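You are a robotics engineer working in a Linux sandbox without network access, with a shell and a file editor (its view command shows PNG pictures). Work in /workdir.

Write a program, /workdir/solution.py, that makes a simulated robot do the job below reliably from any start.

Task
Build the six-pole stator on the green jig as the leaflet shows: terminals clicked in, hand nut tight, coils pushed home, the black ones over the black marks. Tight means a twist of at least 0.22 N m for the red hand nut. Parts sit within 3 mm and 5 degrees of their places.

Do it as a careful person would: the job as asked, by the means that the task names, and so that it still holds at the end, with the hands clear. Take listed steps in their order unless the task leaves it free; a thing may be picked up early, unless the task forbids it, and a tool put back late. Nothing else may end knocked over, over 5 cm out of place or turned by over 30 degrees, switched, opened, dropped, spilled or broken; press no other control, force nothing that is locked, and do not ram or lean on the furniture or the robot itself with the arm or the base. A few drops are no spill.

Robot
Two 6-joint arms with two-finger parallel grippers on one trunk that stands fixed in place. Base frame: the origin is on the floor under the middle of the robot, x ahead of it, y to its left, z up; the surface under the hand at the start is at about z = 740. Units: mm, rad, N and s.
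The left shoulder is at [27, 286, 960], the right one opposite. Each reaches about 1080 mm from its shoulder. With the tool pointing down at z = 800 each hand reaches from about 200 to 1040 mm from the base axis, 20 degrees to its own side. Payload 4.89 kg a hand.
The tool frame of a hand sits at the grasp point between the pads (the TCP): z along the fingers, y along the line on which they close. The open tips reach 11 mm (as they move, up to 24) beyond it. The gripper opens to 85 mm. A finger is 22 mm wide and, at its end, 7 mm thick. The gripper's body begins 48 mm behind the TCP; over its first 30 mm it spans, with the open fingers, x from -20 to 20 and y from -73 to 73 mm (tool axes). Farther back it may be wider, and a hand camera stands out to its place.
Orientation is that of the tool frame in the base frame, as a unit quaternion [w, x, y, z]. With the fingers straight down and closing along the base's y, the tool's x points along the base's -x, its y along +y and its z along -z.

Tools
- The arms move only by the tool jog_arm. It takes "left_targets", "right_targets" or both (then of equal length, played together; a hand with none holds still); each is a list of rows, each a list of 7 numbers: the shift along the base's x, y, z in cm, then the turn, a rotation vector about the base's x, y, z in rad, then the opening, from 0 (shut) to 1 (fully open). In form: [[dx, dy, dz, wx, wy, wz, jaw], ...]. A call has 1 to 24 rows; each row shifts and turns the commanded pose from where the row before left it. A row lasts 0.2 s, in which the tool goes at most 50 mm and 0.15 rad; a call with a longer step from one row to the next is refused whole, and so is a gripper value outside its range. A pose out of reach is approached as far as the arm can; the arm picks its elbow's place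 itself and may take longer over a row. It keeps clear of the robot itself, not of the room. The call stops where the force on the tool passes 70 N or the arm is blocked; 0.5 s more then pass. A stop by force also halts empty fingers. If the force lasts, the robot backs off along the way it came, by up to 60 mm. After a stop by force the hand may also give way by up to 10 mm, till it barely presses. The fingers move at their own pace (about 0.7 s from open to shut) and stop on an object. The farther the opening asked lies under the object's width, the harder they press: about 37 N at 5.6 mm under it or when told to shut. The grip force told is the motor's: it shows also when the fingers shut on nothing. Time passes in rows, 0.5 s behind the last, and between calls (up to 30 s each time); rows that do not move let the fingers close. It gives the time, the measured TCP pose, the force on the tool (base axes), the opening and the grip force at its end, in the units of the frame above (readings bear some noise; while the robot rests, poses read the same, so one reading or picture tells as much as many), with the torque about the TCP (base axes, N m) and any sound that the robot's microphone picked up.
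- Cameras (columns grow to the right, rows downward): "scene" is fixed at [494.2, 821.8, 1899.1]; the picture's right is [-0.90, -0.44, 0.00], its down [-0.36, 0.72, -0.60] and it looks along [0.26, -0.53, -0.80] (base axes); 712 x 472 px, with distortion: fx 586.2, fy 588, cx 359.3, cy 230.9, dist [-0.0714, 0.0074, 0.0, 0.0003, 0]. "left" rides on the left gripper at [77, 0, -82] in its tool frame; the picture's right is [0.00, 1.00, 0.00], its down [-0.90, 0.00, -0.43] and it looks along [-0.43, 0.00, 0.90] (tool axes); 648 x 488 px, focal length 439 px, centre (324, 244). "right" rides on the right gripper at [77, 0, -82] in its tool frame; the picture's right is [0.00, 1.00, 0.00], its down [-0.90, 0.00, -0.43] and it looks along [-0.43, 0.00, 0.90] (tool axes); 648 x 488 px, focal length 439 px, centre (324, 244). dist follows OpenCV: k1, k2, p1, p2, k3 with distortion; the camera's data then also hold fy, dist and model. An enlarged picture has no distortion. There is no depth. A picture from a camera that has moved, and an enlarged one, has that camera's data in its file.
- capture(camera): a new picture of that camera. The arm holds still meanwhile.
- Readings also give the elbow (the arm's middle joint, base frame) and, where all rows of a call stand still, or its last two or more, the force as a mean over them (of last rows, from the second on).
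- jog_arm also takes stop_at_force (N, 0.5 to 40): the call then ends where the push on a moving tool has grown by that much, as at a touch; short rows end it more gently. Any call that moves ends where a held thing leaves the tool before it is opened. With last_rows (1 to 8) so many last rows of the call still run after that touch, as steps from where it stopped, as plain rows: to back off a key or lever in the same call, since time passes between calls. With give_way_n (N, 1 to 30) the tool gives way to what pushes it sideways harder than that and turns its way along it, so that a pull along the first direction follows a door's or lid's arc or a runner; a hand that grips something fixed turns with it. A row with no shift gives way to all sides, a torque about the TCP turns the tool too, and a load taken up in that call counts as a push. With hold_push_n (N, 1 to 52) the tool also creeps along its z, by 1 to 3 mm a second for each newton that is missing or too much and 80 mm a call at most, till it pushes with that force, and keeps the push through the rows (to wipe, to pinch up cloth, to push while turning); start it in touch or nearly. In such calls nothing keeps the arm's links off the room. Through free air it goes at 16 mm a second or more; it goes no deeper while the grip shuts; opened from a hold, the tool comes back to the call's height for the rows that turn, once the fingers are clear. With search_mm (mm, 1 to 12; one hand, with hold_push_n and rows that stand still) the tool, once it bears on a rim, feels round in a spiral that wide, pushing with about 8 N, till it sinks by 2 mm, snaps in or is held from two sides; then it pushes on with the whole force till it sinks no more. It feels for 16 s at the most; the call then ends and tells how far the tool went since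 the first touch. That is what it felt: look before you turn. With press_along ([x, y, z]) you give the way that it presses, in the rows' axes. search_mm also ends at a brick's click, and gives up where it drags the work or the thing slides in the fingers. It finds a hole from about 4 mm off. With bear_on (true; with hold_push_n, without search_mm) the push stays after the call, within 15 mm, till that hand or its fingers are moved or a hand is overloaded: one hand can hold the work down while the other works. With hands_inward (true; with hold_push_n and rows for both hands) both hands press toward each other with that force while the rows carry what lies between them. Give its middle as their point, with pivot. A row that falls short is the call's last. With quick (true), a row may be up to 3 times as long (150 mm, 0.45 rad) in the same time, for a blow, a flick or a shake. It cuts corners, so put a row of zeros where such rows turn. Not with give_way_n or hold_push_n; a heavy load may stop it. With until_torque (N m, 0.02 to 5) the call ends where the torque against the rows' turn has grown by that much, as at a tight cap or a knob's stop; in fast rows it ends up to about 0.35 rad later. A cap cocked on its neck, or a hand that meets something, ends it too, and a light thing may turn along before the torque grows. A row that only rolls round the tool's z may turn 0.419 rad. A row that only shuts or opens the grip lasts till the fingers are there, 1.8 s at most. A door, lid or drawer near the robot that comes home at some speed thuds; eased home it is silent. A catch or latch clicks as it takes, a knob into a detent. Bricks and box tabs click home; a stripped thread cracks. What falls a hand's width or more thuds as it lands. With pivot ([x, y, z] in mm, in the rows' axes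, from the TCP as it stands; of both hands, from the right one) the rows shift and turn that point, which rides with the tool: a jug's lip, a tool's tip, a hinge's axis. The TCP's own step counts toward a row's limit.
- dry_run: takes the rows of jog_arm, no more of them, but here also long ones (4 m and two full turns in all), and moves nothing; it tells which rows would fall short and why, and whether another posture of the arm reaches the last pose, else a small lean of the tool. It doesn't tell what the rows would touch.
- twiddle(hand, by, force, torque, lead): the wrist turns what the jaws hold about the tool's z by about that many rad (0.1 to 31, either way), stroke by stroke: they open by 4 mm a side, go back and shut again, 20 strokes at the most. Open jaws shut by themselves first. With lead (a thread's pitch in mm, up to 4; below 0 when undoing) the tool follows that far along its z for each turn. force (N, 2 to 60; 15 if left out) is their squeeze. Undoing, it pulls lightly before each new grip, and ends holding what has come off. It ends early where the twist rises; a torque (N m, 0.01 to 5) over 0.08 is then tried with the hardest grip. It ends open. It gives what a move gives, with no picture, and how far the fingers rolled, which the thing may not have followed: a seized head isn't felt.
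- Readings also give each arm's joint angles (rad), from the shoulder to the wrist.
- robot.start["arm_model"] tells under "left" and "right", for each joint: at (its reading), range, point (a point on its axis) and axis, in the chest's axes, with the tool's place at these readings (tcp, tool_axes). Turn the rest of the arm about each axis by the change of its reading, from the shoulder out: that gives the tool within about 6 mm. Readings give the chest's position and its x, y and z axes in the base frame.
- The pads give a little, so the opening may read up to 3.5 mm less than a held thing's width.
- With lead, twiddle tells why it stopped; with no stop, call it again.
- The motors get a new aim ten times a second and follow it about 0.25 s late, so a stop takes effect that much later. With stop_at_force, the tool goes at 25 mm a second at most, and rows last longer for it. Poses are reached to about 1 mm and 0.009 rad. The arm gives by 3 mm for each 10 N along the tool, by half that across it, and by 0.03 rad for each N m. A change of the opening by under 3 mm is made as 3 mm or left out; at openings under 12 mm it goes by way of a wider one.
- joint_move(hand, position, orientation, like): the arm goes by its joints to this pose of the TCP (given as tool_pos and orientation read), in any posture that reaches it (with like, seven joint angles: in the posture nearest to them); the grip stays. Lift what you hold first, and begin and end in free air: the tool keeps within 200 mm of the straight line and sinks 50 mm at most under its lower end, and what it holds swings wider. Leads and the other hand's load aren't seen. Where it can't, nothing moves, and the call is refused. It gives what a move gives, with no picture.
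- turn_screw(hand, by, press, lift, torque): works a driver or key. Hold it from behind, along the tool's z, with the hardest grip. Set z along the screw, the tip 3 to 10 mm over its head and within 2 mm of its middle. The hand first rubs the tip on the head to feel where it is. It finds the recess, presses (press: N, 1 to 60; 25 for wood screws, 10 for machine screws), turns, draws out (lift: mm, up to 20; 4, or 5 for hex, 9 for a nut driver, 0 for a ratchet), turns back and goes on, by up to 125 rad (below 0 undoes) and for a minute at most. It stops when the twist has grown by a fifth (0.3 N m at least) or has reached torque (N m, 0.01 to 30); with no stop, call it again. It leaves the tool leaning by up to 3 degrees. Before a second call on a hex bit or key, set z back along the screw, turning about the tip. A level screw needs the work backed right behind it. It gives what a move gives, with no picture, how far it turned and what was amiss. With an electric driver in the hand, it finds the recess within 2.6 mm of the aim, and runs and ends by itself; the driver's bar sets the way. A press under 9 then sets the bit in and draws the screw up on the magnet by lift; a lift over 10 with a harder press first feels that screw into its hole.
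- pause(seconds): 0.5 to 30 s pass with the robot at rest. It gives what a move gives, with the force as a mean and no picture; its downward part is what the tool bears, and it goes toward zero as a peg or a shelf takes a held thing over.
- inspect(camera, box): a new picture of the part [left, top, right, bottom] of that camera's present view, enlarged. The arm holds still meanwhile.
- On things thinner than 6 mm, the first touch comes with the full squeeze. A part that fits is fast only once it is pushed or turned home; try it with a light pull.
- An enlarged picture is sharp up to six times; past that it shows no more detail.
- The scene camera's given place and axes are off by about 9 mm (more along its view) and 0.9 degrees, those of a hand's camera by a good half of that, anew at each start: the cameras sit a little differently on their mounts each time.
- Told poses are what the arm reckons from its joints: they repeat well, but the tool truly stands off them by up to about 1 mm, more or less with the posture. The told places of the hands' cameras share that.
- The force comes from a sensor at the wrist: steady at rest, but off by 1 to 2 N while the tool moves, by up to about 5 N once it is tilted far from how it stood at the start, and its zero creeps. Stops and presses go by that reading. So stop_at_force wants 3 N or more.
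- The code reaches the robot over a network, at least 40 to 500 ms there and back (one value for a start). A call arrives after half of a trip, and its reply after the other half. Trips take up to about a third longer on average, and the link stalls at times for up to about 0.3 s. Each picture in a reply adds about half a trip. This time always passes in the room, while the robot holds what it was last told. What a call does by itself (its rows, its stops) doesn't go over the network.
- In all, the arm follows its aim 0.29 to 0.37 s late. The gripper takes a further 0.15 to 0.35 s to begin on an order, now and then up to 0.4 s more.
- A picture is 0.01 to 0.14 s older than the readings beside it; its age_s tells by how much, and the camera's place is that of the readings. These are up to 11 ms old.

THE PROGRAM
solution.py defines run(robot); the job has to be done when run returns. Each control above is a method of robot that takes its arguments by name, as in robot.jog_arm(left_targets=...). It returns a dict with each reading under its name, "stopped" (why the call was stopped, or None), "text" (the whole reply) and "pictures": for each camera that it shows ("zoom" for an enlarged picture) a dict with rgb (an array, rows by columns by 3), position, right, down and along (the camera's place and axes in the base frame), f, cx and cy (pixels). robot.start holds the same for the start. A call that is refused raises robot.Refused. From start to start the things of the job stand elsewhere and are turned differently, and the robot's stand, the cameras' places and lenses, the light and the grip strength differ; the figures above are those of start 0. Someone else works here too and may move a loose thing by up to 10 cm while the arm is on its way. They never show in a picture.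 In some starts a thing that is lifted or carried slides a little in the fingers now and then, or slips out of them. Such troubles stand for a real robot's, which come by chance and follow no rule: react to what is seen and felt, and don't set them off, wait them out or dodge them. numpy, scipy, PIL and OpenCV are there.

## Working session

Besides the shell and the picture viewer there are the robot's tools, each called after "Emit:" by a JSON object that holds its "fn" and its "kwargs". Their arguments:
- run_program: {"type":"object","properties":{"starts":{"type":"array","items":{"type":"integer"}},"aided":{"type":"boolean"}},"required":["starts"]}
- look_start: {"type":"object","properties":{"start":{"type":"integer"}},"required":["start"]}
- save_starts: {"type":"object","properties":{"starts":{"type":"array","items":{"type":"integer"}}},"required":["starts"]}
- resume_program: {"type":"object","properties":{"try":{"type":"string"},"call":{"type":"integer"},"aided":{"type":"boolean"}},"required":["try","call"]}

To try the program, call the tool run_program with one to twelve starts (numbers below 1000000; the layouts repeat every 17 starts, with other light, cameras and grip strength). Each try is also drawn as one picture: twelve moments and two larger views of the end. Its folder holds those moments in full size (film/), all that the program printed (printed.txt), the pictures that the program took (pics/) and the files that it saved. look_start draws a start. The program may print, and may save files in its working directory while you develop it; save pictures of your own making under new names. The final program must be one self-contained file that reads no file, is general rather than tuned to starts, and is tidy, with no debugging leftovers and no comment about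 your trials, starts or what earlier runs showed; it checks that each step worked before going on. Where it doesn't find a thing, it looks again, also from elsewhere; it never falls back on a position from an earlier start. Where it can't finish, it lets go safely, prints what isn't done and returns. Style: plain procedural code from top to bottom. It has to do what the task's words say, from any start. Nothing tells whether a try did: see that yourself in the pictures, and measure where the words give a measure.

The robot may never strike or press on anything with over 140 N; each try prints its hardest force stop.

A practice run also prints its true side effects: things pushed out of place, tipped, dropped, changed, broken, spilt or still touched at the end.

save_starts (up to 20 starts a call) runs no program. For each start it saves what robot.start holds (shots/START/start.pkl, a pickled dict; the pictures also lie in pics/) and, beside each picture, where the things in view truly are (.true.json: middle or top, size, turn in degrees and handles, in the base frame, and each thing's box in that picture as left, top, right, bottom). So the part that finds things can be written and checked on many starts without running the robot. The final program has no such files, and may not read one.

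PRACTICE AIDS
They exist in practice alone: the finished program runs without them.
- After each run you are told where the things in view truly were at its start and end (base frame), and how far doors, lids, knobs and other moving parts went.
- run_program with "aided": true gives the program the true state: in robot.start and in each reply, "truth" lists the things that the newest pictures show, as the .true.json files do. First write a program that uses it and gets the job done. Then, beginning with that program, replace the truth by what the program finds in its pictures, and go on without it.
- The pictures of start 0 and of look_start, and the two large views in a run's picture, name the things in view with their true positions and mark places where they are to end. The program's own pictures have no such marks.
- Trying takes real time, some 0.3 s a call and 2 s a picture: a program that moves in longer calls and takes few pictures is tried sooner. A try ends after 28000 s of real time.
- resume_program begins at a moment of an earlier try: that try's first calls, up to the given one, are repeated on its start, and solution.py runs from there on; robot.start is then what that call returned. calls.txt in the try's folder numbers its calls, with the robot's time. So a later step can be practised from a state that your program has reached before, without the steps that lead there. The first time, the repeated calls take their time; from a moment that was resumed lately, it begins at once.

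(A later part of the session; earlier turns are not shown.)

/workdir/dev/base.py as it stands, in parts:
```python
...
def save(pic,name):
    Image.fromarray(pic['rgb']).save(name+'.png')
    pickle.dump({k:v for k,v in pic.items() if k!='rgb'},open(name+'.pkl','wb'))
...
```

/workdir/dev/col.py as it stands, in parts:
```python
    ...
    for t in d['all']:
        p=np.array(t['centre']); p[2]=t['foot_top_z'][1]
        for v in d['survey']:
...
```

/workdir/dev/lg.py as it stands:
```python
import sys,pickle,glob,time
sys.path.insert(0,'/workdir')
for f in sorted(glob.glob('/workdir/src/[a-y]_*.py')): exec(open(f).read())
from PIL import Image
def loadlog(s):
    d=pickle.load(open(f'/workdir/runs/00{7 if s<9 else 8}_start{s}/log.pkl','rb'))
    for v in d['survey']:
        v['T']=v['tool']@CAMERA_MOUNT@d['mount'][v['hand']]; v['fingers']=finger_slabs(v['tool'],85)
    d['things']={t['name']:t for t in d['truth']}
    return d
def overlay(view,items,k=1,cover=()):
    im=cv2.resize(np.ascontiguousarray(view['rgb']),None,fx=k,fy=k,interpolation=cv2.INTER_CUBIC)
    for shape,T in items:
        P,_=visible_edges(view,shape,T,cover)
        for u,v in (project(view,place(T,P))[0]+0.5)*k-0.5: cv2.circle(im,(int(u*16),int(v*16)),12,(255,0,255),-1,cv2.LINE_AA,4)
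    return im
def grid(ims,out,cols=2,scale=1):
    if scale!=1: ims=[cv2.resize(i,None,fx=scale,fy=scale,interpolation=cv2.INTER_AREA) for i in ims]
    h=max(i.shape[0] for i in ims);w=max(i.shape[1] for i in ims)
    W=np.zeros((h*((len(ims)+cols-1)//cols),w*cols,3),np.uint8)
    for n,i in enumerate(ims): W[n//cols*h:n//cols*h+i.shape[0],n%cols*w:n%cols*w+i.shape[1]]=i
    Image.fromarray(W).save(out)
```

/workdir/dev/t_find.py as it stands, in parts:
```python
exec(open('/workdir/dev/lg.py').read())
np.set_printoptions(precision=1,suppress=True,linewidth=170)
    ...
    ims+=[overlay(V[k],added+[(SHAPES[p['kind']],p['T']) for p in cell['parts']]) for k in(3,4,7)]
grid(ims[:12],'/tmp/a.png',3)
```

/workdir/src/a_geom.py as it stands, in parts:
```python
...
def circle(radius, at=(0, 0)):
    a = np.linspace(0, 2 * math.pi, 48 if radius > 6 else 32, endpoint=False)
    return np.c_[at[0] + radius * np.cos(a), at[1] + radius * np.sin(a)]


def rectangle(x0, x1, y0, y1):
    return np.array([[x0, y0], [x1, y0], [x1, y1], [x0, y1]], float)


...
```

Emit:
{"fn": "run_program", "kwargs": {"starts": [0], "aided": true}}

```text
start 0: the program ran to its end; ended at 21 s after 11 calls; force stops 0; side effects: none; picture: runs/009_start0/film.png
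truly, at the start (base frame, mm): lamination pack middle [790.0, 285.0, 756.0], turned -78.0 degrees; lamination pack middle [820.0, 430.0, 756.0], turned -110.0 degrees; lamination pack middle [940.0, 345.0, 756.0], turned -82.0 degrees; copper rivet middle [923.0, 127.0, 752.0], turned 12.0 degrees; copper rivet middle [985.0, 36.0, 752.0], turned 134.0 degrees; copper rivet middle [732.0, 189.0, 752.0], turned 177.0 degrees; copper coil middle [795.0, -59.0, 754.0], turned -180.0 degrees; copper coil middle [715.0, 68.0, 754.0], turned 167.0 degrees; black coil middle [718.0, -260.0, 754.0], turned -88.0 degrees; copper coil middle [884.0, 235.0, 754.0], turned -149.0 degrees; copper coil middle [807.0, -168.0, 754.0], turned 84.0 degrees; black coil middle [1032.0, -149.0, 754.0], turned 109.0 degrees; terminal plate middle [855.0, -260.0, 757.0], turned -75.0 degrees; clamp collar middle [847.0, -7.0, 750.0], turned 55.0 degrees; brass terminal middle [705.0, -144.0, 744.0], turned -64.0 degrees; brass terminal middle [799.0, -121.0, 744.0], turned 44.0 degrees
truly, at the end (base frame, mm): lamination pack middle [790.0, 285.0, 756.0], turned -78.0 degrees; lamination pack middle [820.0, 430.0, 756.0], turned -110.0 degrees; lamination pack middle [940.0, 345.0, 756.0], turned -82.0 degrees; copper rivet middle [732.0, 189.0, 752.0], turned 177.0 degrees; copper coil middle [795.0, -59.0, 754.0], turned -180.0 degrees; copper coil middle [715.0, 68.0, 754.0], turned 167.0 degrees; black coil middle [718.0, -260.0, 754.0], turned -88.0 degrees; copper coil middle [884.0, 235.0, 754.0], turned -149.0 degrees; copper coil middle [807.0, -168.0, 754.0], turned 84.0 degrees; black coil middle [1032.0, -149.0, 754.0], turned 109.0 degrees; terminal plate middle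 [855.0, -260.0, 757.0], turned -75.0 degrees; clamp collar middle [847.0, -7.0, 750.0], turned 55.0 degrees; brass terminal middle [705.0, -144.0, 744.0], turned -64.0 degrees; brass terminal middle [799.0, -121.0, 744.0], turned 44.0 degrees; brass terminal middle [936.0, 50.0, 744.0], turned 0.0 degrees; red hand nut middle [645.0, -114.0, 750.0], turned 171.0 degrees
1.0526573492792928), np.float64(0.004498145850200367)) time_s: 10.9
left_tool_pos: [560.3, 67.9, 956.5]
left_orientation: [0.27, 0.655, -0.652, 0.271]
left_contact_force: [-3.4, 1.4, 0.4]
left_mean force: [-3.24, 1.12, 0.53]
left_wrist_torque: [-0.15, -0.34, 0.38]
left_opening: 22.3
left_gripper_force: 0.0
left_joint angles: [0.093, 0.271, 0.0, 1.995, 2.36, 0.792, 1.705]
left_elbow: [172.9, 401.9, 1369.0]
right_tool_pos: [559.8, -14.3, 903.3]
right_orientation: [-0.272, 0.653, -0.652, -0.271]
right_contact_force: [0.2, -0.5, 0.0]
right_mean force: [0.17, -0.32, 0.09]
right_wrist_torque: [0.02, 0.06, 0.01]
right_opening: 10.0
right_gripper_force: 0.1
right_joint angles: [0.192, 0.426, 0.0, 1.986, 2.604, 0.801, -1.302]
right_elbow: [230.9, -379.1, 1347.1]
left joints allow a turn about the tool's z of: [4.712, -1.222]
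chest position: [0.2, 0.0, 960.1]
chest axes: [[1.0, 0.0, 0.0], [0.0, 1.0, 0.0], [0.0, 0.0, 1.0]]
30 None (np.float64(0.4788195291199431), np.float64(0.002288642021570325)) (np.float64(1.3857823926354305), np.float64(0.0037779584028618937)) [-3.3  1.7  0.7] [ 0.3 -0.4  0. ]
15 None (np.float64(0.8707521902047264), np.float64(0.002288642021570325)) (np.float64(1.318953976709862), np.float64(0.0037779584028618937)) [-3.   1.2  0.6] [ 0.2 -0.3  0.2]
5 None (np.float64(0.9539566561939907), np.float64(0.002288642021570325)) (np.float64(1.318953976709862), np.float64(0.0037779584028618937)) [-3.7  1.4  0.7] [ 0.3 -0.4  0. ]
0 None (np.float64(1.203820928268234), np.float64(0.002288642021570325)) (np.float64(1.3857823926354305), np.float64(0.0037779584028618937)) [-3.3  1.2  0.7] [ 0.2 -0.3  0.1]
time_s: 19.8
left_tool_pos: [560.3, 24.7, 913.8]
left_orientation: [0.27, 0.654, -0.653, 0.27]
left_contact_force: [-3.3, 1.2, 0.7]
left_mean force: [-3.23, 1.35, 0.75]
left_wrist_torque: [-0.08, -0.33, 0.37]
left_opening: 22.3
left_gripper_force: 0.1
left_joint angles: [0.175, 0.394, 0.0, 1.99, 2.557, 0.803, 1.819]
left_elbow: [219.0, 385.1, 1351.9]
right_tool_pos: [559.8, -14.3, 903.3]
right_orientation: [-0.272, 0.653, -0.652, -0.271]
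right_contact_force: [0.2, -0.3, 0.1]
right_mean force: [0.17, -0.33, 0.05]
right_wrist_torque: [-0.01, 0.05, 0.01]
right_opening: 10.0
right_gripper_force: 0.0
right_joint angles: [0.192, 0.426, 0.0, 1.986, 2.604, 0.801, -1.302]
right_elbow: [231.0, -379.1, 1347.1]
left joints allow a turn about the tool's z of: [4.887, -1.222]
chest position: [0.2, 0.0, 960.1]
chest axes: [[1.0, 0.0, 0.0], [0.0, 1.0, 0.0], [0.0, 0.0, 1.0]]
```

```bash
sleep 330; cat /tmp/find.txt
```

```text
4 fix [('L', [200.0, 58.0], 0), ('R', [104.0, -148.0], 0), ('R', [160.0, 85.0], 0)] 7.5s
    29.1s 19 EXTRA nut [873.5  34.8 751.5] s0.89; (copper coil d2 tilt90/0 s0.74); EXTRA terminal [722.3 -60.  745.4] s0.89; EXTRA rivet [913.9  84.2 750. ] s0.66
5 fix [('L', [213.0, 54.0], 4), ('R', [160.0, 85.0], 0), ('R', [105.0, -149.0], 0)] 7.9s
    27.1s 19 EXTRA black coil [1010.5  429.3  754.3] s0.72; EXTRA terminal [884.8 -18.1 745.2] s0.76; EXTRA nut [ 721.5 -102.4  751.2] s0.84; EXTRA rivet [587.6  41.4 744.6] s0.57; MISS lamination pack [720.0, 480.0, 756.0]
6 fix [('L', [198.0, 55.0], 1), ('R', [160.0, 85.0], 0), ('R', [105.0, -150.0], 0)] 8.9s
    28.9s 20 EXTRA terminal [ 851.6 -109.1  745.4] s0.65; EXTRA nut [1044.9 -323.   751.5] s0.88; EXTRA terminal [859.  -94.8 745.4] s0.61; EXTRA rivet [ 825.6 -355.4  753.1] s0.68
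7 fix [('L', [213.0, 30.0], -2), ('R', [104.0, -150.0], 0), ('R', [160.0, 85.0], 0)] 11.0s
    22.3s 18 EXTRA terminal [974.6 107.6 744.8] s0.94; EXTRA nut [ 646.8 -229.   750.8] s0.88; (terminal d4 tilt90/90 s0.80); EXTRA rivet [ 853.1 -161.4  752.4] s0.71; MISS lamination pack [820.0, 530.0, 756.0]
8 fix [('L', [223.0, 0.0], 0), ('R', [105.0, -150.0], 0), ('R', [160.0, 85.0], 0)] 8.9s
    21.4s 19 EXTRA collar [891.6 346.1 751.3] s0.57; EXTRA terminal [626.  180.3 745.7] s0.86; EXTRA nut [892.5  22.6 759. ] s1.00
9 fix [('L', [224.0, 34.0], 2), ('R', [105.0, -150.0], 0), ('R', [160.0, 85.0], 0)] 11.9s
    20.7s 18 (terminal d4 tilt90/90 s0.69); EXTRA nut [744.4  95.9 751.2] s0.98; EXTRA terminal [578.1 -47.  745.1] s0.87; (terminal d8 tilt90/90 s0.61); (copper coil d2 tilt90/0 s0.90); MISS lamination pack [620.0, 480.0, 756.0]
10 fix [('L', [225.0, -17.0], 0), ('R', [160.0, 85.0], 0), ('R', [104.0, -150.0], 1)] 10.1s
    24.4s 19 EXTRA nut [ 924.5 -101.5  751.4] s0.90; EXTRA terminal [818.3 -95.2 745.3] s0.78; EXTRA rivet [ 854.5 -212.3  753. ] s0.82
11 fix [('L', [228.0, -29.0], 0), ('R', [160.0, 85.0], 0), ('R', [105.0, -150.0], 0)] 9.4s
    24.1s 19 EXTRA terminal [809.1 141.5 745.4] s1.00; EXTRA terminal [828.8 129.1 745.4] s0.82; EXTRA nut [894.4 -30.7 751.4] s0.83; (terminal d3 tilt90/90 s0.60)
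12 fix [('L', [206.0, -21.0], -2), ('R', [160.0, 85.0], 0), ('R', [104.0, -149.0], 0)] 13.4s
    29.1s 18 (terminal d4 tilt90/90 s0.70)
13 fix [('L', [221.0, 5.0], -1), ('R', [105.0, -150.0], 0), ('R', [160.0, 85.0], 0)] 9.9s
    25.0s 18 EXTRA nut [ 932.3 -212.3  751.5] s0.93
14 fix [('L', [209.0, 9.0], -2), ('R', [105.0, -150.0], 0)] 11.5s
    22.5s 19 (terminal d5 tilt90/90 s0.85); EXTRA rivet [799.7 134.4 744.3] s0.63; (rivet d6 tilt0/0 s0.93); EXTRA nut [830.1  31.7 751. ] s0.97
15 fix [('L', [226.0, -4.0], -1), ('R', [105.0, -150.0], 0), ('R', [160.0, 85.0], 0)] 11.2s
    29.1s 19 EXTRA collar [893.  397.2 751.1] s0.53; EXTRA nut [ 857.2 -106.8  751.5] s0.95
16 fix [('L', [200.0, 36.0], 0), ('R', [160.0, 84.0], 0), ('R', [105.0, -150.0], 0)] 11.1s
    30.0s 18 (terminal d4 tilt90/90 s0.90); EXTRA nut [ 614.8 -156.3  751.2] s0.87; (terminal d4 tilt90/90 s0.69); EXTRA terminal [484.7  12.7 745.2] s0.63
```

```bash
cd /workdir && ls src && cat > /tmp/t.py <<'E'
exec(open('/workdir/dev/lg.py').read())
np.set_printoptions(precision=0,suppress=True,linewidth=170)
im=np.full((700,1200,3),255,np.uint8); P=[]
col={'lamination pack':(90,90,90),'copper rivet':(255,120,0),'terminal plate':(120,0,0),'clamp collar':(0,160,255),'brass terminal':(200,200,0),'red hand nut':(255,0,0),'black coil':(0,0,0),'copper coil':(255,0,255)}
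for s in range(17):
    d=loadlog(s); J=d['Jl'][:3,3]
    for t in {(t['name'],tuple(t['centre'])):t for t in d['truth']}.values():
        p=np.array(t['centre'])-J; P.append(p); cv2.circle(im,(int(600-p[1]),int(350-p[0])),4,col[t['name']],-1)
        if t['tilt'] not in(0,90) or t['foot_top_z'][0] not in (740,754): print(s,t['name'],p,t['tilt'],t['foot_top_z'])
cv2.rectangle(im,(525,275),(675,425),(0,150,0),2)
for k in range(-500,501,100): cv2.putText(im,str(k),(600-k-15,690),0,.4,(0,0,0))
for k in range(-300,301,100): cv2.putText(im,str(k),(2,350-k),0,.4,(0,0,0))
P=np.array(P); print(P.min(0),P.max(0)); Image.fromarray(im).save('/tmp/a.png')
E
python3 /tmp/t.py
```

```text
a_geom.py
b_parts.py
c_fit.py
d_arm.py
e_survey.py
f_find.py
3 copper rivet [189. 109. -24.] 0 [745.0, 769.0]
4 copper rivet [175.  52. -24.] 0 [745.0, 769.0]
7 copper rivet [ 121. -156.  -23.] 0 [745.0, 769.0]
12 brass terminal [  81. -155.  -31.] 90 [744.0, 755.0]
14 copper rivet [139.  72. -24.] 0 [745.0, 769.0]
16 brass terminal [133.  39. -32.] 90 [745.0, 754.0]
[-247. -477.  -38.] [244. 400. -23.]
```

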